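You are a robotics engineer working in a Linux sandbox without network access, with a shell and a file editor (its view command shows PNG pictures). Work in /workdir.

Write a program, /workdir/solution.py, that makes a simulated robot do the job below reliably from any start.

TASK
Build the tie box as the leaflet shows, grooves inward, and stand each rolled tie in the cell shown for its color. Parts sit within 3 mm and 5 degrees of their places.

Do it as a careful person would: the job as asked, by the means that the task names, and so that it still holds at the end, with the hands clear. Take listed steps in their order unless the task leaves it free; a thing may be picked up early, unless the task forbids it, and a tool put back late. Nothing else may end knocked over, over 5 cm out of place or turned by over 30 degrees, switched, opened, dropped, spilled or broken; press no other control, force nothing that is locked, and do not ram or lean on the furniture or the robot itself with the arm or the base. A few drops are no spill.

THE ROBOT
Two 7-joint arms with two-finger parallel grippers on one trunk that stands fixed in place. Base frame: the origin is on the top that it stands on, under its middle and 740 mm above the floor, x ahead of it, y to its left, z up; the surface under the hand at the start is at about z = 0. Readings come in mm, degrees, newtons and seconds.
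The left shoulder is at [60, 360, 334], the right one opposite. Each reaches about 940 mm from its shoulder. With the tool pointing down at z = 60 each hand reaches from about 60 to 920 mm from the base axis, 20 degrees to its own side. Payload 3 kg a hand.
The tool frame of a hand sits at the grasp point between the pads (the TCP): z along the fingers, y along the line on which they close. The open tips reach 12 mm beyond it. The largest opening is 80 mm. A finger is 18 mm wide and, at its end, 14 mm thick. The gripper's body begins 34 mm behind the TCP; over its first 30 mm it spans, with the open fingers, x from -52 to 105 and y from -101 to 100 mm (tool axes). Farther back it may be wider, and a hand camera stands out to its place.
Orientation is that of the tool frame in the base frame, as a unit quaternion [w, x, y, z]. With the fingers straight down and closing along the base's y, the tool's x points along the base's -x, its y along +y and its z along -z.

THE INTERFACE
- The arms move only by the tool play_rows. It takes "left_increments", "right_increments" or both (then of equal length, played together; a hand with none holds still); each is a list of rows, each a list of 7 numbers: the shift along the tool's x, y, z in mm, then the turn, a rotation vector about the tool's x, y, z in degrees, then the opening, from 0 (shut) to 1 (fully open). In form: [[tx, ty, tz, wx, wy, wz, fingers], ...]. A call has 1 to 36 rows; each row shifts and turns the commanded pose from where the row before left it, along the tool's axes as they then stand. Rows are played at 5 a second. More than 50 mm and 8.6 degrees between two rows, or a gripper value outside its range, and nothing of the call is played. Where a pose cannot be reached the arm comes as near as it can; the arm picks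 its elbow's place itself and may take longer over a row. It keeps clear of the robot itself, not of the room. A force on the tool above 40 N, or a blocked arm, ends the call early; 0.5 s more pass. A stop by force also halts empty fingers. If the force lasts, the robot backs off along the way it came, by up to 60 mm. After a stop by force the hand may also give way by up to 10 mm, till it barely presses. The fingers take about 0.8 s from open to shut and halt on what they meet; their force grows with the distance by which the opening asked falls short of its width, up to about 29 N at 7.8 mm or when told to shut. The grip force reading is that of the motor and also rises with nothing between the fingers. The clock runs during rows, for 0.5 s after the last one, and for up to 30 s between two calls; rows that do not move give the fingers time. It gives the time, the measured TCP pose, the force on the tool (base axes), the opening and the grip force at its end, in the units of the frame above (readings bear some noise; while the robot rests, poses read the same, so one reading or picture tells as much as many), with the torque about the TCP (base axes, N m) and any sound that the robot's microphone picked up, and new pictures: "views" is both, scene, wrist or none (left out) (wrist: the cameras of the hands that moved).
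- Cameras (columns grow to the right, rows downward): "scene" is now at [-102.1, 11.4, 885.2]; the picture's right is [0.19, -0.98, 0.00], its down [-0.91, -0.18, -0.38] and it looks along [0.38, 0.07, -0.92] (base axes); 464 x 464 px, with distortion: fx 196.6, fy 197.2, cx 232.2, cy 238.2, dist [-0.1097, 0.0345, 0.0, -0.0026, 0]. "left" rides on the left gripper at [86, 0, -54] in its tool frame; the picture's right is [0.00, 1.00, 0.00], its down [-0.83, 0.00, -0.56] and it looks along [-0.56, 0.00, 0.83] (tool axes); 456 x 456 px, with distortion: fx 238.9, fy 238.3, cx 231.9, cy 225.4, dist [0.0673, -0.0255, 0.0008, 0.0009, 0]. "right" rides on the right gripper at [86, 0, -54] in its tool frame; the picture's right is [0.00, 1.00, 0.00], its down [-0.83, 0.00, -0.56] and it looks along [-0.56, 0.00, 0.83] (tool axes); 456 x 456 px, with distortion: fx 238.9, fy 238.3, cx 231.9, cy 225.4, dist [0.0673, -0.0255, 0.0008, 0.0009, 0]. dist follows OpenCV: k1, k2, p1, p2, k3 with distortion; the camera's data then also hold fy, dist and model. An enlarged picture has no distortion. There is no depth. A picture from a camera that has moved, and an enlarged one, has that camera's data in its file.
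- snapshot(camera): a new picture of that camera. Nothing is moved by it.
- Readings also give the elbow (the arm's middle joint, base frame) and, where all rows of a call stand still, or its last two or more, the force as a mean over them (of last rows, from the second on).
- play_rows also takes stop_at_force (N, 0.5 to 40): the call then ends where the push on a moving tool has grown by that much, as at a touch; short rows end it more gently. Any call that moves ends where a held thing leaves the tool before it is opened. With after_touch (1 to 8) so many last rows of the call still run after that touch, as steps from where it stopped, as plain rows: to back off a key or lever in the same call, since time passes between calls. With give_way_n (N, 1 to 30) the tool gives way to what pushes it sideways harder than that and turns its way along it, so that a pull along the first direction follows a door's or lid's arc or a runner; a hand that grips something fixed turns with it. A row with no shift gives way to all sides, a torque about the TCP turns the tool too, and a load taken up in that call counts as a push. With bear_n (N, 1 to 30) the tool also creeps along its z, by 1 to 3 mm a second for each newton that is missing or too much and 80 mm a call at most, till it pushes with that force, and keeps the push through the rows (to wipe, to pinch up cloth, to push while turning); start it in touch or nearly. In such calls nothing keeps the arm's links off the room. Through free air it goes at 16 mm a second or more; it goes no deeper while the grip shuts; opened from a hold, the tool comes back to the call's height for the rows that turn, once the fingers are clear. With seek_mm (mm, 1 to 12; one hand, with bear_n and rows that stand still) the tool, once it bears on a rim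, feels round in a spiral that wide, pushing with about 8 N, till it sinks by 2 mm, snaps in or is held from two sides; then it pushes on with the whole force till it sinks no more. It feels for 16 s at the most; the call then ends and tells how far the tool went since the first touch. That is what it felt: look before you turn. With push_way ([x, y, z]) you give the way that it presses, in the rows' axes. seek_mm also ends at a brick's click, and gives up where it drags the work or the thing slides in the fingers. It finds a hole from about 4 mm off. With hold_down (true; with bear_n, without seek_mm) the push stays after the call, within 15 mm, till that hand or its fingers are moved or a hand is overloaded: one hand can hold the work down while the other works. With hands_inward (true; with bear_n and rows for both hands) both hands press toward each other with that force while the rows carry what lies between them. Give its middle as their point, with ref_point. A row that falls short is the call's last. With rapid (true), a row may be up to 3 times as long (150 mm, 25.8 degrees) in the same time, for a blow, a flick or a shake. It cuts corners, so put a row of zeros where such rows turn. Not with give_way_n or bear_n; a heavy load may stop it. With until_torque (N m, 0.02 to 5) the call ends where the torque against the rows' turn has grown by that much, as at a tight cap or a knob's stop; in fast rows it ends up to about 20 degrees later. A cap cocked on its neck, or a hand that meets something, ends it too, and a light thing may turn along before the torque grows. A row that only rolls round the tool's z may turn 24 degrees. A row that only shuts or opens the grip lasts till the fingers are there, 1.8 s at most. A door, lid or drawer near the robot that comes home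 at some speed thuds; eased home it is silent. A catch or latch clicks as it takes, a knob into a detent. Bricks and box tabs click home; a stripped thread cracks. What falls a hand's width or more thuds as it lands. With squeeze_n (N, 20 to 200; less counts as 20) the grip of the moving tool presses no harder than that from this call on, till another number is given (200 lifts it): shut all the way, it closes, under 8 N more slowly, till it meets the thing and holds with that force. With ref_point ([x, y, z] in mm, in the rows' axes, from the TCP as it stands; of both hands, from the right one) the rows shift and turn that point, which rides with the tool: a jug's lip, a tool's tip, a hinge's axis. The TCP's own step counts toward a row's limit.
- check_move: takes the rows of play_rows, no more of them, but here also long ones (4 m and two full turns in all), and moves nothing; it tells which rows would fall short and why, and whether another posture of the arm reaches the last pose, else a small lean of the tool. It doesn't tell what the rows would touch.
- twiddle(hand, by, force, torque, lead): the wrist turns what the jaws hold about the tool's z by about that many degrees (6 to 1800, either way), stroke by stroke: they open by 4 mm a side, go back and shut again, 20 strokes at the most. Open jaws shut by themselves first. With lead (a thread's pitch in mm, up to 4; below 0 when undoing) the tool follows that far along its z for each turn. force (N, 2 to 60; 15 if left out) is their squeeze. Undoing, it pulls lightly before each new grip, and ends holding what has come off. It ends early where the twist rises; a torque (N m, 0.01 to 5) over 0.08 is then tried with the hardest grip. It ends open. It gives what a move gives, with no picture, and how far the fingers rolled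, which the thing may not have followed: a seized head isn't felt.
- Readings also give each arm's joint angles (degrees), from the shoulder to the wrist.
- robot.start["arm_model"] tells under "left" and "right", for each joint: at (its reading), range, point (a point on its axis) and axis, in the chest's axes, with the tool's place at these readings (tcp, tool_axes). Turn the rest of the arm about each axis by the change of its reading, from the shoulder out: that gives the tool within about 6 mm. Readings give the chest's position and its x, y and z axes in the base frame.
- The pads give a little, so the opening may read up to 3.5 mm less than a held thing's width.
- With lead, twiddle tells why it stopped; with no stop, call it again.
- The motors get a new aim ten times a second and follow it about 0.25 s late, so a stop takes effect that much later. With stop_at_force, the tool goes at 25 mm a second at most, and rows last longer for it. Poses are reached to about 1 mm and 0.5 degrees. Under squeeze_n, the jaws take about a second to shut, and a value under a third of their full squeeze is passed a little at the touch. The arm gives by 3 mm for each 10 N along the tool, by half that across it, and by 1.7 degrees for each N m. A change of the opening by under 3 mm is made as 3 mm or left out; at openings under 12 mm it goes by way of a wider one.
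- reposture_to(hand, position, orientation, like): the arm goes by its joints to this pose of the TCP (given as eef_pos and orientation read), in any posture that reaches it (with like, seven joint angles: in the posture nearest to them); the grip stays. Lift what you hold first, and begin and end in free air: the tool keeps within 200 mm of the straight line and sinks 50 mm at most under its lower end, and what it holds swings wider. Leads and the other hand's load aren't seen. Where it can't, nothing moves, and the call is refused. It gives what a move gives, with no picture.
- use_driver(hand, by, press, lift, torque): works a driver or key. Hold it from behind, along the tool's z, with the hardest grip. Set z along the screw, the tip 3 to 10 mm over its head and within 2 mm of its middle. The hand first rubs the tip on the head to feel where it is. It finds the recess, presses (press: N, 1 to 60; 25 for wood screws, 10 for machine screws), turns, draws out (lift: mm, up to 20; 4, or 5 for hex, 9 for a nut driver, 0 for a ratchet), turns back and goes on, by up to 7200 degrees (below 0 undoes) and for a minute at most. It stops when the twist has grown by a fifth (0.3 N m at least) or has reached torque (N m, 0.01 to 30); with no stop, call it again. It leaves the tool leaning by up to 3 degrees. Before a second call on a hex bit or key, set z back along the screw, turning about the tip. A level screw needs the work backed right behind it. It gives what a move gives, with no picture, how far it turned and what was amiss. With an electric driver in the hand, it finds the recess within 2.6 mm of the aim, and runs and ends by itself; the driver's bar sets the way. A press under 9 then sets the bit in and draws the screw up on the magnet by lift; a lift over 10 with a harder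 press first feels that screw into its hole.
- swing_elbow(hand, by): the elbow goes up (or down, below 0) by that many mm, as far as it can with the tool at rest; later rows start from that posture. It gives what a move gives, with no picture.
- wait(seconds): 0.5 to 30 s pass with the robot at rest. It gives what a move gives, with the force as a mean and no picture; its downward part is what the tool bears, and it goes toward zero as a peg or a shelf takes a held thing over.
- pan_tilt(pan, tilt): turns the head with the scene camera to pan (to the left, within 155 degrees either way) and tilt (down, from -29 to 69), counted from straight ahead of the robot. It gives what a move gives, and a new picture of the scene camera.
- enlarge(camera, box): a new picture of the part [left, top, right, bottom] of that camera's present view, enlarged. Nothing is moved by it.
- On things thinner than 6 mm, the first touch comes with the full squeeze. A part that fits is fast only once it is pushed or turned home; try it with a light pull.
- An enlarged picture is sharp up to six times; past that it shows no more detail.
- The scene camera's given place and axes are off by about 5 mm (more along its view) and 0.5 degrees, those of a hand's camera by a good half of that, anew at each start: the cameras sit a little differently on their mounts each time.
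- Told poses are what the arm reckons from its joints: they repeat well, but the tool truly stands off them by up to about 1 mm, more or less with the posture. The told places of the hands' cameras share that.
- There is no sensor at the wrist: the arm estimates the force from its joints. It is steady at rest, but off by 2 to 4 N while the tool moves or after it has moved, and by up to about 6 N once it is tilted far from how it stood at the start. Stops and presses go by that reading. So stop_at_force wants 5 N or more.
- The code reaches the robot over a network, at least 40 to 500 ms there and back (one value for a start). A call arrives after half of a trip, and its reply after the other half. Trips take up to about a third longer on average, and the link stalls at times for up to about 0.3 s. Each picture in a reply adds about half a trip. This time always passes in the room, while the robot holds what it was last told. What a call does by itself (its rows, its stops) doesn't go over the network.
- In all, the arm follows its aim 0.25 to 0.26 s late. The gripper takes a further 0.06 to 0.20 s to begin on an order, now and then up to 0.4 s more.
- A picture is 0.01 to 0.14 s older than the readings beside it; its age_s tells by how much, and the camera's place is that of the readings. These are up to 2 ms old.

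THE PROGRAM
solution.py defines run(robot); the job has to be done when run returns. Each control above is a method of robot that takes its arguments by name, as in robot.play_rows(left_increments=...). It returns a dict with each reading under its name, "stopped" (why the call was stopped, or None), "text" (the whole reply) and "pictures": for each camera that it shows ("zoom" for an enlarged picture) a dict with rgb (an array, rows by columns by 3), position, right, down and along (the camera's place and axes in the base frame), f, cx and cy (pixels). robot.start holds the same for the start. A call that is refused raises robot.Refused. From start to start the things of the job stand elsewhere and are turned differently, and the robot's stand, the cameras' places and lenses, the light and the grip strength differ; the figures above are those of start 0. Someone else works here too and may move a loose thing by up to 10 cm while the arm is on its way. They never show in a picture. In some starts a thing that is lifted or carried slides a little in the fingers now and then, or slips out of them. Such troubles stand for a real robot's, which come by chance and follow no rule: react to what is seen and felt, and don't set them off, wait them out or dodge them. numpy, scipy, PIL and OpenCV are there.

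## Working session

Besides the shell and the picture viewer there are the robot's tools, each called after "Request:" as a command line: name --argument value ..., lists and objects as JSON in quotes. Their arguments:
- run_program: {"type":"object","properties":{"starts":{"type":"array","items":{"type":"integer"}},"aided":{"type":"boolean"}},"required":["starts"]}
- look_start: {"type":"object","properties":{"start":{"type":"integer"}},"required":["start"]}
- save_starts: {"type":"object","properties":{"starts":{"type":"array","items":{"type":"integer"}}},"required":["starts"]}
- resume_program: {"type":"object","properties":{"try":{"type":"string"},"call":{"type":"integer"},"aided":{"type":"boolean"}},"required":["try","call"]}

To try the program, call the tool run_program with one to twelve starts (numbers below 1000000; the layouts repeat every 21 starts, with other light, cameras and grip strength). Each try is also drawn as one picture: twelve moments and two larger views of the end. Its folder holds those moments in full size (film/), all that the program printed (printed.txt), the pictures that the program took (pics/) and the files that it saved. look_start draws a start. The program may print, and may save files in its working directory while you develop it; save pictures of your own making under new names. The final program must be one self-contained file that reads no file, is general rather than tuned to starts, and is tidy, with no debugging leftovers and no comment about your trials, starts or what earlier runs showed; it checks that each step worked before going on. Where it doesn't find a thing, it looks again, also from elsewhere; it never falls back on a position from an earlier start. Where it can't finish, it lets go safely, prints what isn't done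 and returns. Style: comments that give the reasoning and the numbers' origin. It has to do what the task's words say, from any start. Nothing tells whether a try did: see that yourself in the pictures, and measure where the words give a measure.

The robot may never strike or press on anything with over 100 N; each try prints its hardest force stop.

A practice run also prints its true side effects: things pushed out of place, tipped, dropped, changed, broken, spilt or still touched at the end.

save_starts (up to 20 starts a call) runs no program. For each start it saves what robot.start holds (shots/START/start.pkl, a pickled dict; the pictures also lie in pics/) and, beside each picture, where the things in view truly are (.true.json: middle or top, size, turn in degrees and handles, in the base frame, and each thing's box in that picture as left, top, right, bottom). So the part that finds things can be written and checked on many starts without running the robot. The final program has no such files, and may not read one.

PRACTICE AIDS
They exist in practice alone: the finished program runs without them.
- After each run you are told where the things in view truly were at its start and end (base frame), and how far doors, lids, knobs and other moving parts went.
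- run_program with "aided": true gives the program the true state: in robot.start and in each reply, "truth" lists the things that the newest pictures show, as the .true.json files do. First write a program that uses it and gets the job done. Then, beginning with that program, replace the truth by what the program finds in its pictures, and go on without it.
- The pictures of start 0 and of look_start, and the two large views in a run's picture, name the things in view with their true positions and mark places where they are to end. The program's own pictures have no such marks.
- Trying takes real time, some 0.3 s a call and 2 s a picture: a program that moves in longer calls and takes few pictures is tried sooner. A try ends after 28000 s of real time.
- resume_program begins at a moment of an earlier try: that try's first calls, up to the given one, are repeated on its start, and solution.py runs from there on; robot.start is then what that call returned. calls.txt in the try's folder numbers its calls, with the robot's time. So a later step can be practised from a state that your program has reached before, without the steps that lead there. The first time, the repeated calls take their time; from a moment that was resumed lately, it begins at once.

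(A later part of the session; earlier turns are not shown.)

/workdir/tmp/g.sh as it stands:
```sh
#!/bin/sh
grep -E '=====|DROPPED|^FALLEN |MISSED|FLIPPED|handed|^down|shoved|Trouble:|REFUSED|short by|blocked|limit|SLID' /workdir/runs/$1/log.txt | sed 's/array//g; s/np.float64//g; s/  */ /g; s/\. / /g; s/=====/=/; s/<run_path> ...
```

Request:
run_program --starts '[49,58,59,61,51,46,44,56]'

```text
start 49: the program ran to its end; ended at 1527 s after 847 calls; force stops 4, the hardest at 77 N; side effects: none; picture: runs/033_start49/film.png
truly, at the start (base frame, mm): tie box base middle [254.0, 289.0, 16.0], turned -78.0 degrees; corner post middle [184.0, 95.0, 30.0], turned -39.0 degrees; corner post middle [184.0, 21.0, 30.0], turned 171.0 degrees; corner post middle [286.0, -144.0, 30.0], turned 84.0 degrees; corner post middle [160.0, -93.0, 30.0], turned -109.0 degrees; long wall middle [164.0, 651.0, 33.0], turned 34.0 degrees; long divider middle [184.0, 622.0, 31.0], turned 34.0 degrees; short wall middle [205.0, 592.0, 33.0], turned 34.0 degrees; short wall middle [225.0, 562.0, 33.0], turned 34.0 degrees; cross divider middle [245.0, 532.0, 31.0], turned 34.0 degrees; cross divider middle [265.0, 503.0, 31.0], turned 34.0 degrees; red silk tie middle [247.0, -31.0, 38.0], turned -110.0 degrees; blue silk tie middle [341.0, 32.0, 38.0], turned 159.0 degrees; yellow silk tie middle [424.0, -79.0, 38.0], turned 74.0 degrees; green silk tie middle [255.0, -267.0, 38.0], turned -157.0 degrees; purple silk tie middle [113.0, -224.0, 38.0], turned 144.0 degrees
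truly, at the end (base frame, mm): tie box base middle [297.0, 130.0, 16.0], turned -78.0 degrees; corner post middle [202.0, 220.0, 48.0], turned -78.0 degrees; corner post middle [345.0, 252.0, 48.0], turned -168.0 degrees; corner post middle [248.0, 8.0, 48.0], turned 12.0 degrees; corner post middle [391.0, 39.0, 48.0], turned 102.0 degrees; long wall middle [368.0, 146.0, 43.0], turned 102.0 degrees; long wall middle [225.0, 114.0, 43.0], turned -78.0 degrees; long divider middle [297.0, 130.0, 41.0], turned -77.0 degrees; short wall middle [320.0, 24.0, 43.0], turned 12.0 degrees; short wall middle [273.0, 236.0, 43.0], turned -167.0 degrees; cross divider middle [305.0, 95.0, 41.0], turned -167.0 degrees; cross divider middle [289.0, 164.0, 41.0], turned 13.0 degrees; red silk tie middle [247.0, 191.0, 56.0], turned -82.0 degrees; blue silk tie middle [262.0, 122.0, 56.0], turned -23.0 degrees; yellow silk tie middle [277.0, 52.0, 56.0], turned -87.0 degrees; green silk tie middle [315.0, 207.0, 56.0], turned -144.0 degrees
the left arm was stopped: stopped (left hand): the force on the tool passed its limit at 77 N (the readings are from after the stop); the commanded pose is now the measured one; looking again
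the left arm was stopped: stopped (left hand): the force on the tool passed its limit at 40 N (the readings are from after the stop); the commanded pose is now the measured one; looking again
the left arm was stopped: stopped (left hand): the force on the tool passed its limit at 51 N (the readings are from after the stop); the commanded pose is now the measured one; looking again
the left arm was stopped: stopped (left hand): the force on the tool passed its limit at 40 N (the readings are from after the stop); the commanded pose is now the measured one; looking again
the left arm was stopped: stopped (left hand): the held thing left the tool; the commanded pose is now the measured one; looking again
The box is built and each tie stands in its cell.

start 58: the program ran to its end; ended at 977 s after 745 calls; force stops 0; side effects: none; picture: runs/033_start58/film.png
truly, at the start (base frame, mm): tie box base middle [222.0, 293.0, 16.0], turned 89.0 degrees; corner post middle [189.0, 84.0, 30.0], turned -173.0 degrees; corner post middle [81.0, 184.0, 30.0], turned -16.0 degrees; corner post middle [349.0, -211.0, 30.0], turned 60.0 degrees; corner post middle [137.0, -161.0, 30.0], turned -132.0 degrees; long wall middle [262.0, 676.0, 33.0], turned 16.0 degrees; long wall middle [272.0, 641.0, 33.0], turned 16.0 degrees; long divider middle [282.0, 606.0, 31.0], turned 16.0 degrees; short wall middle [292.0, 572.0, 33.0], turned 16.0 degrees; short wall middle [302.0, 537.0, 33.0], turned 16.0 degrees; cross divider middle [311.0, 503.0, 31.0], turned 16.0 degrees; cross divider middle [321.0, 468.0, 31.0], turned 16.0 degrees; red silk tie middle [417.0, -91.0, 38.0], turned -95.0 degrees; blue silk tie middle [272.0, 85.0, 38.0], turned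 -52.0 degrees; yellow silk tie middle [227.0, -21.0, 38.0], turned -37.0 degrees; green silk tie middle [428.0, 11.0, 38.0], turned -107.0 degrees
truly, at the end (base frame, mm): tie box base middle [280.0, 117.0, 16.0], turned 87.0 degrees; corner post middle [213.0, 230.0, 48.0], turned -93.0 degrees; corner post middle [359.0, 222.0, 48.0], turned 178.0 degrees; corner post middle [202.0, 13.0, 48.0], turned -3.0 degrees; corner post middle [348.0, 5.0, 48.0], turned 87.0 degrees; long wall middle [207.0, 122.0, 43.0], turned -93.0 degrees; long wall middle [354.0, 114.0, 43.0], turned 87.0 degrees; long divider middle [281.0, 118.0, 41.0], turned -93.0 degrees; short wall middle [275.0, 9.0, 43.0], turned -3.0 degrees; short wall middle [286.0, 226.0, 43.0], turned 177.0 degrees; cross divider middle [279.0, 83.0, 41.0], turned -3.0 degrees; cross divider middle [283.0, 154.0, 41.0], turned -3.0 degrees; red silk tie middle [311.0, 46.0, 56.0], turned 98.0 degrees; blue silk tie middle [315.0, 115.0, 56.0], turned -100.0 degrees; yellow silk tie middle [320.0, 187.0, 56.0], turned 6.0 degrees; green silk tie middle [241.0, 49.0, 56.0], turned 100.0 degrees
The box is built and each tie stands in its cell.

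start 59: the program ran to its end; ended at 1051 s after 737 calls; force stops 0; side effects: none; picture: runs/033_start59/film.png
truly, at the start (base frame, mm): tie box base middle [319.0, 154.0, 16.0], turned -90.0 degrees; corner post middle [187.0, -70.0, 30.0], turned 50.0 degrees; corner post middle [143.0, 26.0, 30.0], turned -178.0 degrees; corner post middle [257.0, -163.0, 30.0], turned -168.0 degrees; corner post middle [549.0, -185.0, 30.0], turned 34.0 degrees; long wall middle [362.0, 542.0, 33.0], turned -21.0 degrees; long wall middle [349.0, 508.0, 33.0], turned -21.0 degrees; long divider middle [336.0, 475.0, 31.0], turned -21.0 degrees; short wall middle [324.0, 441.0, 33.0], turned -21.0 degrees; short wall middle [311.0, 408.0, 33.0], turned -21.0 degrees; cross divider middle [298.0, 374.0, 31.0], turned -21.0 degrees; cross divider middle [285.0, 340.0, 31.0], turned -21.0 degrees; red silk tie middle [161.0, -252.0, 38.0], turned 94.0 degrees; blue silk tie middle [164.0, 92.0, 38.0], turned 31.0 degrees; yellow silk tie middle [412.0, -399.0, 38.0], turned 114.0 degrees; green silk tie middle [187.0, -378.0, 38.0], turned -2.0 degrees
truly, at the end (base frame, mm): tie box base middle [319.0, 154.0, 16.0], turned -90.0 degrees; corner post middle [393.0, 46.0, 48.0], turned 90.0 degrees; corner post middle [245.0, 262.0, 48.0], turned -91.0 degrees; corner post middle [246.0, 45.0, 48.0], turned 0.0 degrees; corner post middle [391.0, 263.0, 48.0], turned 180.0 degrees; long wall middle [392.0, 154.0, 43.0], turned 90.0 degrees; long wall middle [245.0, 153.0, 43.0], turned -90.0 degrees; long divider middle [319.0, 154.0, 41.0], turned 90.0 degrees; short wall middle [319.0, 45.0, 43.0], turned 0.0 degrees; short wall middle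 [318.0, 262.0, 43.0], turned -180.0 degrees; cross divider middle [319.0, 189.0, 41.0], turned 0.0 degrees; cross divider middle [319.0, 118.0, 41.0], turned -179.0 degrees; red silk tie middle [284.0, 223.0, 56.0], turned -40.0 degrees; blue silk tie middle [283.0, 154.0, 56.0], turned 167.0 degrees; yellow silk tie middle [284.0, 83.0, 56.0], turned 130.0 degrees; green silk tie middle [355.0, 226.0, 56.0], turned 43.0 degrees
the left arm was stopped: stopped (left hand): the held thing left the tool; the commanded pose is now the measured one; looking again
The box is built and each tie stands in its cell.

start 61: the program ran to its end; ended at 966 s after 661 calls; force stops 0; side effects: none; picture: runs/033_start61/film.png
truly, at the start (base frame, mm): tie box base middle [330.0, 212.0, 16.0], turned -91.0 degrees; corner post middle [59.0, -242.0, 30.0], turned 6.0 degrees; corner post middle [88.0, -40.0, 30.0], turned 161.0 degrees; corner post middle [335.0, -221.0, 30.0], turned -41.0 degrees; corner post middle [312.0, 26.0, 30.0], turned 139.0 degrees; long wall middle [286.0, 634.0, 33.0], turned 15.0 degrees; long wall middle [295.0, 599.0, 33.0], turned 15.0 degrees; long divider middle [304.0, 564.0, 31.0], turned 15.0 degrees; short wall middle [314.0, 530.0, 33.0], turned 15.0 degrees; short wall middle [323.0, 495.0, 33.0], turned 15.0 degrees; cross divider middle [333.0, 460.0, 31.0], turned 15.0 degrees; cross divider middle [342.0, 425.0, 31.0], turned 15.0 degrees; red silk tie middle [353.0, -97.0, 38.0], turned 73.0 degrees; blue silk tie middle [160.0, 277.0, 38.0], turned -111.0 degrees; yellow silk tie middle [571.0, -195.0, 38.0], turned -172.0 degrees; green silk tie middle [433.0, 26.0, 38.0], turned 19.0 degrees
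truly, at the end (base frame, mm): tie box base middle [330.0, 213.0, 16.0], turned -91.0 degrees; corner post middle [258.0, 323.0, 48.0], turned -93.0 degrees; corner post middle [405.0, 321.0, 48.0], turned 180.0 degrees; corner post middle [401.0, 103.0, 48.0], turned 89.0 degrees; corner post middle [255.0, 106.0, 48.0], turned -1.0 degrees; long wall middle [403.0, 211.0, 43.0], turned 89.0 degrees; long wall middle [256.0, 214.0, 43.0], turned -91.0 degrees; long divider middle [329.0, 213.0, 41.0], turned -91.0 degrees; short wall middle [331.0, 322.0, 43.0], turned 179.0 degrees; short wall middle [328.0, 104.0, 43.0], turned -1.0 degrees; cross divider middle [330.0, 248.0, 41.0], turned -1.0 degrees; cross divider middle [329.0, 177.0, 41.0], turned -1.0 degrees; red silk tie middle [295.0, 283.0, 56.0], turned -17.0 degrees; blue silk tie middle [293.0, 213.0, 56.0], turned 143.0 degrees; yellow silk tie middle [292.0, 143.0, 56.0], turned -8.0 degrees; green silk tie middle [365.0, 281.0, 56.0], turned -176.0 degrees
the right arm cannot go there: it found no way there; nothing moved; looking again
The box is built and each tie stands in its cell.

start 51: the program ran to its end; ended at 1072 s after 699 calls; force stops 0; side effects: none; picture: runs/033_start51/film.png
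truly, at the start (base frame, mm): tie box base middle [302.0, 27.0, 16.0], turned 5.0 degrees; corner post middle [435.0, -203.0, 30.0], turned 166.0 degrees; corner post middle [348.0, -307.0, 30.0], turned 1.0 degrees; corner post middle [234.0, -122.0, 30.0], turned -108.0 degrees; long wall middle [301.0, 388.0, 33.0], turned -25.0 degrees; long wall middle [286.0, 355.0, 33.0], turned -25.0 degrees; long divider middle [271.0, 322.0, 31.0], turned -25.0 degrees; short wall middle [256.0, 290.0, 33.0], turned -25.0 degrees; short wall middle [241.0, 257.0, 33.0], turned -25.0 degrees; cross divider middle [226.0, 224.0, 31.0], turned -25.0 degrees; cross divider middle [211.0, 191.0, 31.0], turned -25.0 degrees; red silk tie middle [497.0, -274.0, 38.0], turned 8.0 degrees; blue silk tie middle [346.0, -156.0, 38.0], turned 148.0 degrees; yellow silk tie middle [280.0, -338.0, 38.0], turned 2.0 degrees; green silk tie middle [479.0, -379.0, 38.0], turned 98.0 degrees; purple silk tie middle [51.0, -164.0, 38.0], turned -15.0 degrees
truly, at the end (base frame, mm): tie box base middle [302.0, 27.0, 16.0], turned 5.0 degrees; corner post middle [187.0, 91.0, 48.0], turned -85.0 degrees; corner post middle [404.0, 109.0, 48.0], turned -178.0 degrees; corner post middle [416.0, -37.0, 48.0], turned 95.0 degrees; corner post middle [200.0, -55.0, 48.0], turned 5.0 degrees; long wall middle [308.0, -46.0, 43.0], turned 5.0 degrees; long wall middle [295.0, 101.0, 43.0], turned -175.0 degrees; long divider middle [301.0, 27.0, 41.0], turned -175.0 degrees; short wall middle [410.0, 36.0, 43.0], turned 95.0 degrees; short wall middle [194.0, 18.0, 43.0], turned -85.0 degrees; cross divider middle [337.0, 31.0, 41.0], turned -85.0 degrees; cross divider middle [266.0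, 24.0, 41.0], turned -85.0 degrees; red silk tie middle [234.0, -15.0, 56.0], turned -137.0 degrees; blue silk tie middle [305.0, -8.0, 56.0], turned 77.0 degrees; yellow silk tie middle [375.0, -3.0, 56.0], turned -83.0 degrees; green silk tie middle [227.0, 57.0, 56.0], turned 177.0 degrees
The box is built and each tie stands in its cell.

start 46: the program ran to its end; ended at 901 s after 595 calls; force stops 0; side effects: none; picture: runs/033_start46/film.png
truly, at the start (base frame, mm): tie box base middle [318.0, 212.0, 16.0], turned -88.0 degrees; corner post middle [407.0, -114.0, 30.0], turned -167.0 degrees; corner post middle [272.0, -42.0, 30.0], turned -171.0 degrees; corner post middle [213.0, -21.0, 30.0], turned -129.0 degrees; corner post middle [101.0, 155.0, 30.0], turned 9.0 degrees; long wall middle [263.0, 585.0, 33.0], turned 33.0 degrees; long wall middle [283.0, 555.0, 33.0], turned 33.0 degrees; long divider middle [302.0, 525.0, 31.0], turned 33.0 degrees; short wall middle [322.0, 494.0, 33.0], turned 33.0 degrees; short wall middle [342.0, 464.0, 33.0], turned 33.0 degrees; cross divider middle [362.0, 434.0, 31.0], turned 33.0 degrees; cross divider middle [381.0, 404.0, 31.0], turned 33.0 degrees; red silk tie middle [346.0, -48.0, 38.0], turned 69.0 degrees; blue silk tie middle [308.0, -141.0, 38.0], turned 153.0 degrees; yellow silk tie middle [539.0, 13.0, 38.0], turned -39.0 degrees; green silk tie middle [200.0, -256.0, 38.0], turned 132.0 degrees
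truly, at the end (base frame, mm): tie box base middle [318.0, 212.0, 16.0], turned -88.0 degrees; corner post middle [241.0, 318.0, 48.0], turned -89.0 degrees; corner post middle [387.0, 322.0, 48.0], turned -179.0 degrees; corner post middle [394.0, 105.0, 48.0], turned 92.0 degrees; corner post middle [247.0, 101.0, 48.0], turned 2.0 degrees; long wall middle [390.0, 213.0, 43.0], turned 92.0 degrees; long wall middle [244.0, 209.0, 43.0], turned -88.0 degrees; long divider middle [317.0, 211.0, 41.0], turned -88.0 degrees; short wall middle [314.0, 320.0, 43.0], turned -179.0 degrees; short wall middle [320.0, 103.0, 43.0], turned 2.0 degrees; cross divider middle [318.0, 176.0, 41.0], turned 1.0 degrees; cross divider middle [316.0, 246.0, 41.0], turned 1.0 degrees; red silk tie middle [279.0, 281.0, 56.0], turned -5.0 degrees; blue silk tie middle [281.0, 210.0, 56.0], turned 79.0 degrees; yellow silk tie middle [284.0, 140.0, 56.0], turned -23.0 degrees; green silk tie middle [349.0, 282.0, 56.0], turned 178.0 degrees
The box is built and each tie stands in its cell.

start 44: the program ran to its end; ended at 1188 s after 731 calls; force stops 0; side effects: none; picture: runs/033_start44/film.png
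truly, at the start (base frame, mm): tie box base middle [281.0, 215.0, 16.0], turned -97.0 degrees; corner post middle [419.0, 96.0, 30.0], turned 21.0 degrees; corner post middle [44.0, 165.0, 30.0], turned 89.0 degrees; corner post middle [301.0, -216.0, 30.0], turned 149.0 degrees; corner post middle [405.0, -29.0, 30.0], turned -80.0 degrees; long wall middle [360.0, 601.0, 33.0], turned -34.0 degrees; long wall middle [340.0, 571.0, 33.0], turned -34.0 degrees; long divider middle [320.0, 541.0, 31.0], turned -34.0 degrees; short wall middle [300.0, 511.0, 33.0], turned -34.0 degrees; short wall middle [280.0, 481.0, 33.0], turned -34.0 degrees; cross divider middle [260.0, 451.0, 31.0], turned -34.0 degrees; cross divider middle [239.0, 422.0, 31.0], turned -34.0 degrees; red silk tie middle [234.0, -325.0, 38.0], turned 16.0 degrees; blue silk tie middle [104.0, -47.0, 38.0], turned -120.0 degrees; yellow silk tie middle [268.0, -111.0, 38.0], turned -99.0 degrees; green silk tie middle [161.0, -160.0, 38.0], turned -88.0 degrees
truly, at the end (base frame, mm): tie box base middle [310.0, 188.0, 16.0], turned -97.0 degrees; corner post middle [225.0, 89.0, 48.0], turned -6.0 degrees; corner post middle [396.0, 288.0, 48.0], turned 173.0 degrees; corner post middle [370.0, 72.0, 48.0], turned 83.0 degrees; corner post middle [250.0, 305.0, 48.0], turned -97.0 degrees; long wall middle [383.0, 180.0, 43.0], turned 83.0 degrees; long wall middle [237.0, 197.0, 43.0], turned -97.0 degrees; long divider middle [310.0, 189.0, 41.0], turned -97.0 degrees; short wall middle [297.0, 81.0, 43.0], turned -7.0 degrees; short wall middle [323.0, 296.0, 43.0], turned 173.0 degrees; cross divider middle [306.0, 154.0, 41.0], turned 173.0 degrees; cross divider middle [315.0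, 224.0, 41.0], turned -7.0 degrees; red silk tie middle [283.0, 262.0, 56.0], turned -66.0 degrees; blue silk tie middle [276.0, 192.0, 56.0], turned -127.0 degrees; yellow silk tie middle [266.0, 122.0, 56.0], turned -76.0 degrees; green silk tie middle [353.0, 254.0, 56.0], turned -80.0 degrees
the left arm was stopped: stopped in row 3 (left hand): the held thing left the tool; the commanded pose is now the measured one; looking again
The box is built and each tie stands in its cell.

start 56: the program ran to its end; ended at 975 s after 707 calls; force stops 0; side effects: none; picture: runs/033_start56/film.png
truly, at the start (base frame, mm): tie box base middle [287.0, 195.0, 16.0], turned -76.0 degrees; corner post middle [92.0, 26.0, 30.0], turned 114.0 degrees; corner post middle [393.0, -112.0, 30.0], turned 72.0 degrees; corner post middle [70.0, -205.0, 30.0], turned -127.0 degrees; corner post middle [337.0, -274.0, 30.0], turned -3.0 degrees; long wall middle [279.0, 626.0, 33.0], turned -3.0 degrees; long wall middle [277.0, 590.0, 33.0], turned -3.0 degrees; long divider middle [276.0, 554.0, 31.0], turned -3.0 degrees; short wall middle [274.0, 518.0, 33.0], turned -3.0 degrees; short wall middle [272.0, 482.0, 33.0], turned -3.0 degrees; cross divider middle [270.0, 446.0, 31.0], turned -3.0 degrees; cross divider middle [268.0, 410.0, 31.0], turned -3.0 degrees; red silk tie middle [60.0, 120.0, 38.0], turned 87.0 degrees; blue silk tie middle [-27.0, -113.0, 38.0], turned 131.0 degrees; yellow silk tie middle [243.0, -15.0, 38.0], turned 85.0 degrees; green silk tie middle [106.0, -107.0, 38.0], turned 78.0 degrees
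truly, at the end (base frame, mm): tie box base middle [275.0, 99.0, 16.0], turned -75.0 degrees; corner post middle [232.0, -25.0, 48.0], turned 15.0 degrees; corner post middle [176.0, 185.0, 48.0], turned -75.0 degrees; corner post middle [318.0, 222.0, 48.0], turned -165.0 degrees; corner post middle [373.0, 12.0, 48.0], turned 105.0 degrees; long wall middle [346.0, 117.0, 43.0], turned 105.0 degrees; long wall middle [204.0, 79.0, 43.0], turned -75.0 degrees; long divider middle [274.0, 98.0, 41.0], turned -75.0 degrees; short wall middle [246.0, 204.0, 43.0], turned -165.0 degrees; short wall middle [302.0, -7.0, 43.0], turned 15.0 degrees; cross divider middle [265.0, 132.0, 41.0], turned 15.0 degrees; cross divider middle [284.0, 64.0, 41.0], turned 15.0 degrees; red silk tie middle [222.0, 158.0, 56.0], turned 12.0 degrees; blue silk tie middle [239.0, 90.0, 56.0], turned 131.0 degrees; yellow silk tie middle [258.0, 21.0, 56.0], turned -64.0 degrees; green silk tie middle [291.0, 175.0, 56.0], turned -12.0 degrees
the left arm cannot go there: it found no way there; nothing moved; looking again
the left arm cannot go there: no way is free; looking again
The box is built and each tie stands in its cell.
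```

```bash
cd /workdir; ls runs/033_start49 runs/033_start49/film; tmp/g.sh 033_start49 140; grep -n "STOP" runs/033_start49/log.txt | grep -v "grown\|touch" | cut -c1-260 | head -20
```

```text
runs/033_start49:
calls.txt
film
film.png
log.txt
pics
printed.txt
snaps.pkl
solution.py
states.pkl

runs/033_start49/film:
00_0s.png
01_49s.png
02_105s.png
03_148s.png
04_233s.png
05_361s.png
06_554s.png
07_722s.png
08_894s.png
09_1046s.png
10_1287s.png
11_1527s.png
= slide [108.5 73 0 ] [ 48.11 -120.77 0.03]
= set aside blue tie ('left', 0, ([ 0., 0., 66.]), ([ 0., 0., -1.]))
= set down blue tie left [ 460 -200.] 29.999999999999996 tilt 0
down [ 0.5 -0.4 -0.1] [0.3 0.2 0.1]
= slide [108.5 73 0 ] [ 48.11 -120.77 0.03]
= slide [108.5 -73 0 ] [ 0.92 -41.99 0 ]
= set aside red tie ('left', 0, ([ 0., 0., 66.]), ([ 0., 0., -1.]))
= set down red tie left [ 380 -300.] 180.0 tilt 0
down [-0.12 -0 -0.2 ] [ 0.6 -1.4 2.7]
= slide [108.5 -73 0 ] [ 0.92 -41.99 0 ]
#146 t272 rep l [375 718 730.] [-28 -24 36 58 -13 81 -58.] OFF 40.9 stopped (left hand): the force on the tool passed its limit at 77 N (the
Trouble: the left arm was stopped: stopped (left hand): the force on the tool passed its limit at 77 N (the readings are from after the stop
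#149 t278 rep l [370 722 726.] [-28 -24 35 60 -13 80 -57.] OFF 40.9 stopped (left hand): the force on the tool passed its limit at 40 N (the
Trouble: the left arm was stopped: stopped (left hand): the force on the tool passed its limit at 40 N (the readings are from after the stop
#152 t283 rep l [366 724 724.] [-28 -25 34 61 -13 79 -56.] OFF 41.0 stopped (left hand): the force on the tool passed its limit at 51 N (the
Trouble: the left arm was stopped: stopped (left hand): the force on the tool passed its limit at 51 N (the readings are from after the stop
#155 t288 rep l [363 726 722.] [-29 -25 33 63 -14 78 -55.] OFF 40.4 stopped (left hand): the force on the tool passed its limit at 40 N (the
Trouble: the left arm was stopped: stopped (left hand): the force on the tool passed its limit at 40 N (the readings are from after the stop
= slide [108.5 -73 0 ] [ 0.92 -41.99 0 ]
= corner post right 0 lean 0 [ 0 0 51.] [-108.5 -73 ] [ 73 12 1 143 -1 25 -65.] [ 76 25 0 117 -0 38 -26.]
= corner post left 1 lean 0 [ 0 0 51.] [108.5 73 ] [ 78 11 -0 145 0 24 -122.] [ 51 8 -7 145 2 27 55.]
= corner post right 1 lean 0 [ 0 0 51.] [-108.5 73 ] [ 65 4 7 156 -1 20 -98.] [ 66 36 -1 98 1 46 -128.]
= corner post left 13 lean 0 [ 0 0 51.] [108.5 -73 ] [ 68 22 -2 127 2 31 58.] [-28 8 86 156 -19 25 -2.]
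= long wall left 64 lean 0 [16 0 40.] [ 0 73.] [ 31 34 -91 161 64 39 97.] [ 35 -6 -2 163 -1 23 -44.]
= long wall left 59 lean 30 [-30 0 40.] [ 0 -73.] [-93 -3 27 159 -18 51 -17.] [ 51 -7 8 160 -10 56 -11.]
= short wall left 67 lean 10 [19.5 0 40 ] [108.5 0 ] [-52 -10 -4 169 -9 31 -14.] [ 63 5 -14 146 18 35 46.]
= short wall left 118 lean 10 [19.5 0 40 ] [-108.5 0 ] [-26 -13 -28 171 -18 32 -2.] [ 90 -6 -36 163 144 -22 100.]
#442 reposture_to REFUSED it found no way there; nothing moved [ 90.38 -6.06 -36.47 162.76 143.85 -21.97 100 ]
= long divider left 50 lean 20 [-20.5 0 36 ] [0 0.] [-53 -8 -11 167 -18 40 -14.] [ 40 -6 6 160 -14 44 -20.]
= cross divider left 82 lean 30 [27 0 36.] [-35.5 0 ] [-26 -8 -9 167 -2 50 1.] [ 19 -8 17 162 31 51 22.]
= cross divider left 77 lean 30 [-27 0 36.] [35.5 0 ] [-31 -8 -12 167 -7 51 -2.] [ 38 -4 8 161 -77 25 -50.]
= green tie left 36 lean 30 [ 0 0 69.] [-71 35.5] [67 41 -1 90 31 66 49.] [ 22 -13 1 157 19 63 22.]
= purple tie left 55 lean -18 [ 0 0 67.85] [ 0 35.5] [ 87 21 -1 132 10 9 -14.] [ 29 -9 9 152 9 54 -167.]
Trouble: the left arm was stopped: stopped (left hand): the held thing left the tool; the commanded pose is now the measured one
DROPPED purple tie [ 186.4 -178.8 131.7]
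= purple tie left 13 lean 10 [ 0 0 67.04] [ 0 35.5] [ 76 18 1 134 -2 18 -176.] [ 35 -13 4 158 6 45 16.]
= white tie right 19 lean 10 [ 0 0 67.04] [71 35.5] [ 83 17 3 129 8 42 34.] [ 59 8 -1 134 -16 39 -77.]
= red tie right 23 lean 20 [ 0 0 68.05] [-71 -35.5] [ 4 -4 2 159 18 43 22.] [ 73 17 -6 121 32 43 76.]
= blue tie right 12 lean 0 [ 0 0 66.] [ 0 -35.5] [ 21 4 1 151 -0 25 7.] [ 66 9 1 132 -0 38 25.]
= yellow tie left 17 lean 0 [ 0 0 66.] [ 71 -35.5] [ 53 22 -3 123 2 35 19.] [ 54 -13 1 160 0 33 -68.]
= yellow tie left 17 lean 0 [ 0 0 66.] [ 71 -35.5] [ 49 33 2 104 -1 43 82.] [ 54 -13 1 160 0 33 -68.]
= adjust purple tie right [2 0 0 0 0 0.]
= adjust purple tie right [2 0 0 0 0 0.]
= adjust purple tie right [ 2 -0 0 0 0 -0.]
95:#87 t154 rows l 11 [ 460.7 -200.4   65.9] F [0.3 0.2 0.1] T [ 0.07 -0.09 -0.1 ] w 51.5 left joints allow a turn about the tool's z of: [320.0, -60.0] STOP
155:#138 t257 rows l 10 [ 379.5 -300.    65.4] F [ 0.6 -1.4  2.7] T [ 0.22 -0.04  0.  ] w 51.1 left joints allow a turn about the tool's z of: [110.0, -260.0] STOP
259:#197 t364 rows r 8 [202.1 220.2  69.4] F [-0.6  1.1  2.5] T [-0.09  0.11  0.04] w 24.2 right joints allow a turn about the tool's z of: [30.0, -90.0] STOP
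304:#230 t425 rows l 8 [390.9  38.8  68.7] F [ 0.4 -0.1  0.6] T [ 0.11  0.03 -0.03] w 24.2 left joints allow a turn about the tool's z of: [310.0, -110.0] STOP
349:#263 t482 rows r 8 [343.8 251.8  69.2] F [-1.3  0.4  2.9] T [0.03 0.05 0.07] w 24.2 right joints allow a turn about the tool's z of: [270.0, -110.0] STOP
395:#297 t542 rows l 8 [247.8   8.3  69.5] F [0.6 0.3 0.9] T [ 0.05 -0.04 -0.02] w 24.2 left joints allow a turn about the tool's z of: [240.0, -180.0] STOP
545:#385 t700 rows l 10 [218.8 142.8  57.2] F [ 0.1 -1.8  1.8] T [ 0.41  0.   -0.01] w 9.0 left joints allow a turn about the tool's z of: [210.0, -120.0] STOP
613:#423 t764 rows l 10 [338.   28.   58.8] F [-0.7  0.1  1.3] T [ 0.15 -0.1  -0.09] w 9.0 left joints allow a turn about the tool's z of: [310.0, -90.0] STOP
691:#465 t835 rows l 10 [253.9 231.7  58.2] F [ 0.7 -1.1  0.6] T [0.15 0.14 0.  ] w 9.0 left joints allow a turn about the tool's z of: [360.0, -30.0] STOP
857:#553 t982 rows l 9 [262.8 158.2  53.8] F [0.5 0.9 1.1] T [ 0.12  0.01 -0.09] w 5.1 left joints allow a turn about the tool's z of: [230.0, -100.0] STOP
989:#620 t1099 rows l 10 [315.4 206.4  87.2] F [1.4 1.  2.3] T [ 0.11 -0.15  0.06] w 51.5 left joints allow a turn about the tool's z of: [220.0, -100.0] STOP
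1070:#669 t1190 rows l 10 [330.5 137.1  85. ] F [0.  1.  0.7] T [0.08 0.11 0.01] w 51.9 left joints allow a turn about the tool's z of: [220.0, -100.0] STOP
1104:#696 t1244 rows r 10 [346.   68.6  85.3] F [-1.2  1.   1.2] T [-0.01 -0.05  0.07] w 51.5 right joints allow a turn about the tool's z of: [240.0, -160.0] STOP
```

View /workdir/runs/033_start49/film.png

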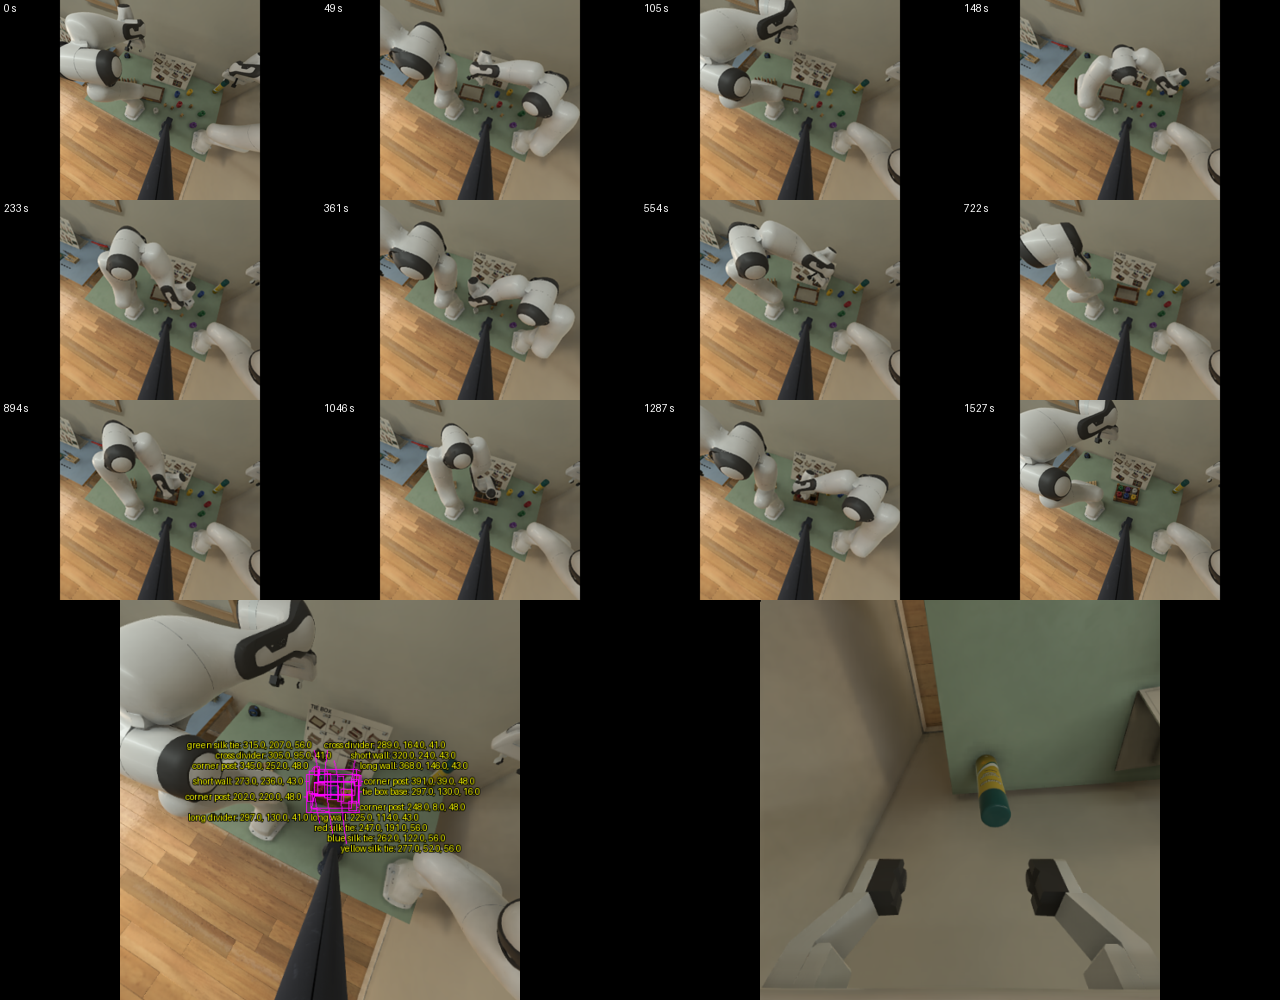

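```bash
cd /workdir && sed -n '160,200p' runs/033_start49/log.txt | cut -c1-200; cat src/c_hand.py
```

```text
  locate red tie 0.71 True [ 378.88 -299.5 ] [ 1.  -0.5  0. ]
SNAP 141 advance
===== slide [108.5 -73.    0. ] [  0.92 -41.99   0.  ]
#142 t263 rows r 2 [ 423.3 -391.9  454.3] F [-0.9  2.9  0.6] T [-0.15 -0.01  0.09] w 19.9 right joints allow a turn about the tool's z of: [160.0, -270.0] 
#143 t266 rep l [ 246. -165.  261.] [  62.    6.    8.  122.   -1.   52. -109.] OFF 2.3 
#144 t268 rep l [516. -12. 672.] [ 17.  -9.  22.  90.  -6.  66. -84.]  
#145 t271 rep l [409. 204. 984.] [-28. -23.  37.  56. -13.  82. -59.]  
#146 t272 rep l [375. 718. 730.] [-28. -24.  36.  58. -13.  81. -58.] OFF 40.9 stopped (left hand): the force on the tool passed its limit at 77 N (the readings are from after the stop); the commanded
TROUBLE Traceback (most recent call last):
  File "solution.py", line 669, in reposture
    self.check_stop()
    ~~~~~~~~~~~~~~~^^
  File "solution.py", line 637, in check_stop
    raise Trouble(f'the {self.name} arm was stopped: {self.stopped}')
<run_path>.Trouble: the left arm was stopped: stopped (left hand): the force on the tool passed its limit at 77 N (the readings are from after the stop); the commanded pose is now the measured one

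SNAP 146 free_hands
#149 t278 rep l [370. 722. 726.] [-28. -24.  35.  60. -13.  80. -57.] OFF 40.9 stopped (left hand): the force on the tool passed its limit at 40 N (the readings are from after the stop); the commanded
TROUBLE Traceback (most recent call last):
  File "solution.py", line 669, in reposture
    self.check_stop()
    ~~~~~~~~~~~~~~~^^
  File "solution.py", line 637, in check_stop
    raise Trouble(f'the {self.name} arm was stopped: {self.stopped}')
<run_path>.Trouble: the left arm was stopped: stopped (left hand): the force on the tool passed its limit at 40 N (the readings are from after the stop); the commanded pose is now the measured one

SNAP 149 free_hands
#152 t283 rep l [366. 724. 724.] [-28. -25.  34.  61. -13.  79. -56.] OFF 41.0 stopped (left hand): the force on the tool passed its limit at 51 N (the readings are from after the stop); the commanded
TROUBLE Traceback (most recent call last):
  File "solution.py", line 669, in reposture
    self.check_stop()
    ~~~~~~~~~~~~~~~^^
  File "solution.py", line 637, in check_stop
    raise Trouble(f'the {self.name} arm was stopped: {self.stopped}')
<run_path>.Trouble: the left arm was stopped: stopped (left hand): the force on the tool passed its limit at 51 N (the readings are from after the stop); the commanded pose is now the measured one

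SNAP 152 free_hands
#155 t288 rep l [363. 726. 722.] [-29. -25.  33.  63. -14.  78. -55.] OFF 40.4 stopped (left hand): the force on the tool passed its limit at 40 N (the readings are from after the stop); the commanded
TROUBLE Traceback (most recent call last):
  File "solution.py", line 669, in reposture
    self.check_stop()


# ---------------------------------------------------------------------------------------------- cameras and hands

class Picture:
    """An undistorted picture with the pose of the camera that took it."""

    def __init__(self, data, correction=np.eye(4), green=None):
        self.rgb, self.green = np.asarray(data['rgb'], np.float32), green
        self.f, self.centre = data['f'], np.array([data['cx'], data['cy']])
        self.told = frame(data['position'], Rotation.from_matrix(np.c_[data['right'], data['down'], data['along']]).as_matrix())
        self.pose = self.told @ correction
        self.gradients = None
        self.spheres, self.screens = np.zeros((0, 4)), []    # what of the robot was in view

    @property
    def eye(self):
        return self.pose[:3, 3]

    def pixels(self, points):
        p = (points - self.eye) @ self.pose[:3, :3]
        return self.centre + self.f * p[..., :2] / np.maximum(p[..., 2:], 1)

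    def on_level(self, pixels, z):
        """The points at height z that the pixels show."""
        xy = (np.asarray(pixels, float) - self.centre) / self.f
        rays = xy @ self.pose[:3, :2].T + self.pose[:3, 2]
        return self.eye + rays * (z - self.eye[2]) / np.minimum(rays[..., 2:], -1e-3)

    def ground(self, step):
        """The points of the table's plane that every step-th pixel shows."""
        return self.on_level(lattice(*[np.arange(0, len(self.rgb), step)] * 2, [0])[:, 1::-1], 0)

    def colours(self):
        """log(red / green), log(blue / green) and log(brightness) for each pixel."""
        logs = np.log(cv2.GaussianBlur(self.rgb, (0, 0), 1) + 3)
        return np.dstack([logs[..., 0] - logs[..., 1], logs[..., 2] - logs[..., 1], logs.mean(-1)])

    def inside(self, pixels, border=2):
        return ((pixels > border) & (pixels < np.array(self.rgb.shape[1::-1]) - 1 - border)).all(-1)

    @staticmethod
    def sample(image, pixels):
        """The image's values at an array of pixels of any shape."""
        count = pixels.size // 2
        rows = np.resize(pixels.astype(np.float32), (count // 1024 + 1, 1024, 2))    # remap takes no longer rows
        values = cv2.remap(image, rows, None, cv2.INTER_LINEAR, borderMode=cv2.BORDER_REPLICATE)
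        return values.reshape(-1, *image.shape[2:])[:count].reshape(pixels.shape[:-1] + image.shape[2:])


class Camera:
    """Takes enlarged pictures, which are sharper than the whole view and free of distortion."""

    def __init__(self, robot, name):
        self.robot, self.name = robot, name
        self.view = Picture(robot.start['pictures'][name])
        self.lens = robot.start['pictures'][name].get('dist', np.zeros(5))
        self.correction = np.eye(4)    # from the told pose of the camera to its true one
        # How this camera shows the table's pale green: the commonest colour like it on the middle of the table.
        colours = self.view.colours()[::4, ::4, :2].reshape(-1, 2)[(np.abs(self.view.ground(4)[:, :2] - (300, 80)) < (330, 480)).all(1)]
        choices = lattice(np.arange(-.3, -.03, .02), np.arange(-.3, -.05, .02), [0])[:, :2]
        self.green = max(choices, key=lambda choice: np.maximum(.05 - norm(colours - choice), 0).sum())

    def shoot(self, points=None, told=None):
        """A picture of the smallest square that holds the points; `told` is the camera's pose if it has moved."""
        size = len(self.view.rgb)
        low, side = np.zeros(2), size
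        if told is not None:
            self.view.told = told
        if points is not None:
            self.view.pose = self.view.told @ self.correction
            xy = np.clip((self.view.pixels(np.asarray(points, float)) - self.view.centre) / self.view.f, -1.3, 1.3)
            r2 = (xy ** 2).sum(-1, keepdims=True)
            uv = np.clip(self.view.centre + self.view.f * xy * (1 + self.lens[0] * r2 + self.lens[1] * r2 ** 2), 0, size)
            side = np.clip(np.ptp(uv, axis=0).max() + 6, size / 6, size)    # nothing is gained beyond six times
            low = np.clip((uv.min(0) + uv.max(0) - side) / 2, 0, size - side)
        box = [int(v) for v in (*low, *(np.floor(low) + int(side)))]
        return Picture(self.robot.enlarge(camera=self.name, box=box)['pictures']['zoom'], self.correction, self.green)


CAMERA = np.array([86., 0, -54])    # where a hand's camera sits in the tool frame


class Hand:
    """One arm with its gripper and camera.  Keeps track of the commanded pose, from which all rows count."""

    def __init__(self, robot, name):
        self.robot, self.name = robot, name
        self.arm = Arm(name, robot.start)
        self.camera = Camera(robot, name)
        self.read(robot.start)
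        self.aim, self.opening, self.posture = self.pose, 80, None
        self.mount, self.shots = frame(CAMERA, self.pose[:3, :3].T @ self.camera.view.told[:3, :3]), 1
        self.trail = []                     # the postures by which the arm has come since it last stood in the open
        self.held, self.span = None, 0      # the thing in the jaws, and its width between the pads
        # Its pose in the tool frame: now, before it turned between the pads, and before it slid there.
        self.in_hand = self.gripped = self.taken = None
        self.slope_error = None    # how far it seems turned in the pictures when it is not
        # At rest the arm stands folded and high.  The left one turns well aside; a wall keeps the right one from that.
        self.rest = np.array([-110, -20, 0, 125, 0, 80, 0.] if name == 'left' else [-5, -36, 0, 135, 0, 80, 0.])

    def read(self, reply):
        w, *xyz = reply[self.name + '_orientation']
        self.pose = frame(reply[self.name + '_eef_pos'], Rotation.from_quat([*xyz, w]).as_matrix())
        self.q = np.array(reply[self.name + '_joint angles'])
        self.width = reply[self.name + '_width']
        self.force = np.array(reply[self.name + '_wrist_force'])
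        self.stopped, self.text = reply['stopped'], reply['text']

    def spheres(self, q):
        hand = hand_spheres(self.width)
        return np.vstack([np.c_[self.arm.link_centres(q), LINK_RADII], np.c_[apply(self.arm.tool(q), hand[:, :3]), hand[:, 3]]])

    def shoot(self, points=None):
        """A picture.  The readings tell the tool's place better than it does, but it tells the axes more finely."""
        picture = self.camera.shoot(points, self.pose @ self.mount)
        picture.told[:3, 3] = apply(self.pose, CAMERA)
        picture.pose = picture.told @ self.camera.correction
        self.shots += 1
        self.mount = self.mount @ motion(difference(self.pose @ self.mount, picture.told) / self.shots)
        self.pose = picture.told @ inv(self.mount)
        return picture

    def rows(self, poses, step):
        """Rows that lead in straight lines through the poses, at most `step` mm each."""
        rows, at = [], self.aim
        for goal in poses:
            v, start = difference(at, goal), at
            count = int(max(norm(v[:3]) / step, norm(v[3:]) / min(8, step / 3))) + 1
            for i in range(1, count + 1):
                to = start @ motion(v * i / count)
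                rows.append([*map(float, difference(at, to)), self.opening / 80])
                at = to
        return rows

    def move(self, *poses, step=20, **options):
        """Goes through the poses; False if it ended at a touch that `stop_at_force` asked for."""
        rows = self.rows(poses, step)
        self.aim, self.posture = poses[-1], None
        for first in range(0, len(rows), 36):
            self.read(self.robot.play_rows(**{self.name + '_increments': rows[first:first + 36]}, **options))
            short = re.findall(r'short by ([\d.]+) mm and ([\d.]+) degrees', self.text)
            if self.stopped or short:
                self.aim = self.pose
            if self.stopped and options and re.search('as was asked|passed its limit', self.stopped):
                return False
            if self.stopped and 'left the tool' in self.stopped and not self.held:    # no news, or none for this hand
                return self.move(*poses, step=step, **options)
            self.check_stop()
            if short and norm(difference(self.pose, poses[-1])) > 3:
                self.refuse(self.q, 'it falls short')
        return True

    def refuse(self, q, reason):
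        """Gives up the present move, and keeps later plans away from the posture q."""
        self.arm.refused = np.vstack([self.arm.refused, q])
        raise Trouble(f'the {self.name} arm cannot go there: {reason}')

    def check_stop(self):
        if self.stopped and 'blocked' in self.stopped:
            self.refuse(self.q, self.stopped)
        if self.stopped:
            raise Trouble(f'the {self.name} arm was stopped: {self.stopped}')

    def bear_down(self, pose, **options):
        """Bears down with 7 N, well over the error of the force reading, and keeps that up on the way to the pose."""
        rows = self.rows([self.aim, self.aim, pose], 8)
        self.read(self.robot.play_rows(**{self.name + '_increments': rows}, bear_n=7, push_way=(-self.pose[2, :3]).tolist(), **options))
        self.aim = self.pose

    def trim(self, share):
        """Lets later moves make up for a share of the distance by which the hand has missed its aim."""
        self.aim = self.aim @ motion(share * difference(self.aim, self.pose))

    def grip(self, opening):
        self.opening = float(np.clip(opening, 13, 80)) if opening else 0    # narrower ones go by way of a wide one
        self.move(self.aim, self.aim)

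    def reposture(self, q, depth=0):
        """Turns the joints evenly to q, in parts short enough for the robot to take the direct way."""
        self.posture = None
        for part in np.linspace(self.q, q, int(np.abs(q - self.q).max() / (70, 22)[depth]) + 2)[1:]:
            T = self.arm.tool(part)
            x, y, z, w = Rotation.from_matrix(T[:3, :3]).as_quat()
            try:
                self.read(self.robot.reposture_to(hand=self.name, position=T[:3, 3].tolist(),
                                                  orientation=[float(v) for v in (w, x, y, z)], like=part.tolist()))
            except self.robot.Refused as refusal:
                if depth == 1:
                    self.refuse(part, refusal)
                self.reposture(part, depth + 1)
            self.aim = self.pose if self.stopped else T
            if self.stopped and 'left the tool' in self.stopped and not self.held:
                self.reposture(part, depth)
            self.check_stop()

    def hold(self, thing, pose, span):
        self.held, self.span, self.slope_error = thing, span, None
        self.in_hand = self.gripped = self.taken = pose

    def has_lost_its_part(self):
        return self.held and self.width < self.span - 4    # the pads give by up to 3.5 mm

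    def settle(self):
        """Lets the arm come to rest, since a picture is older than the pose that is told with it."""
        self.read(self.robot.wait(seconds=.7))
```

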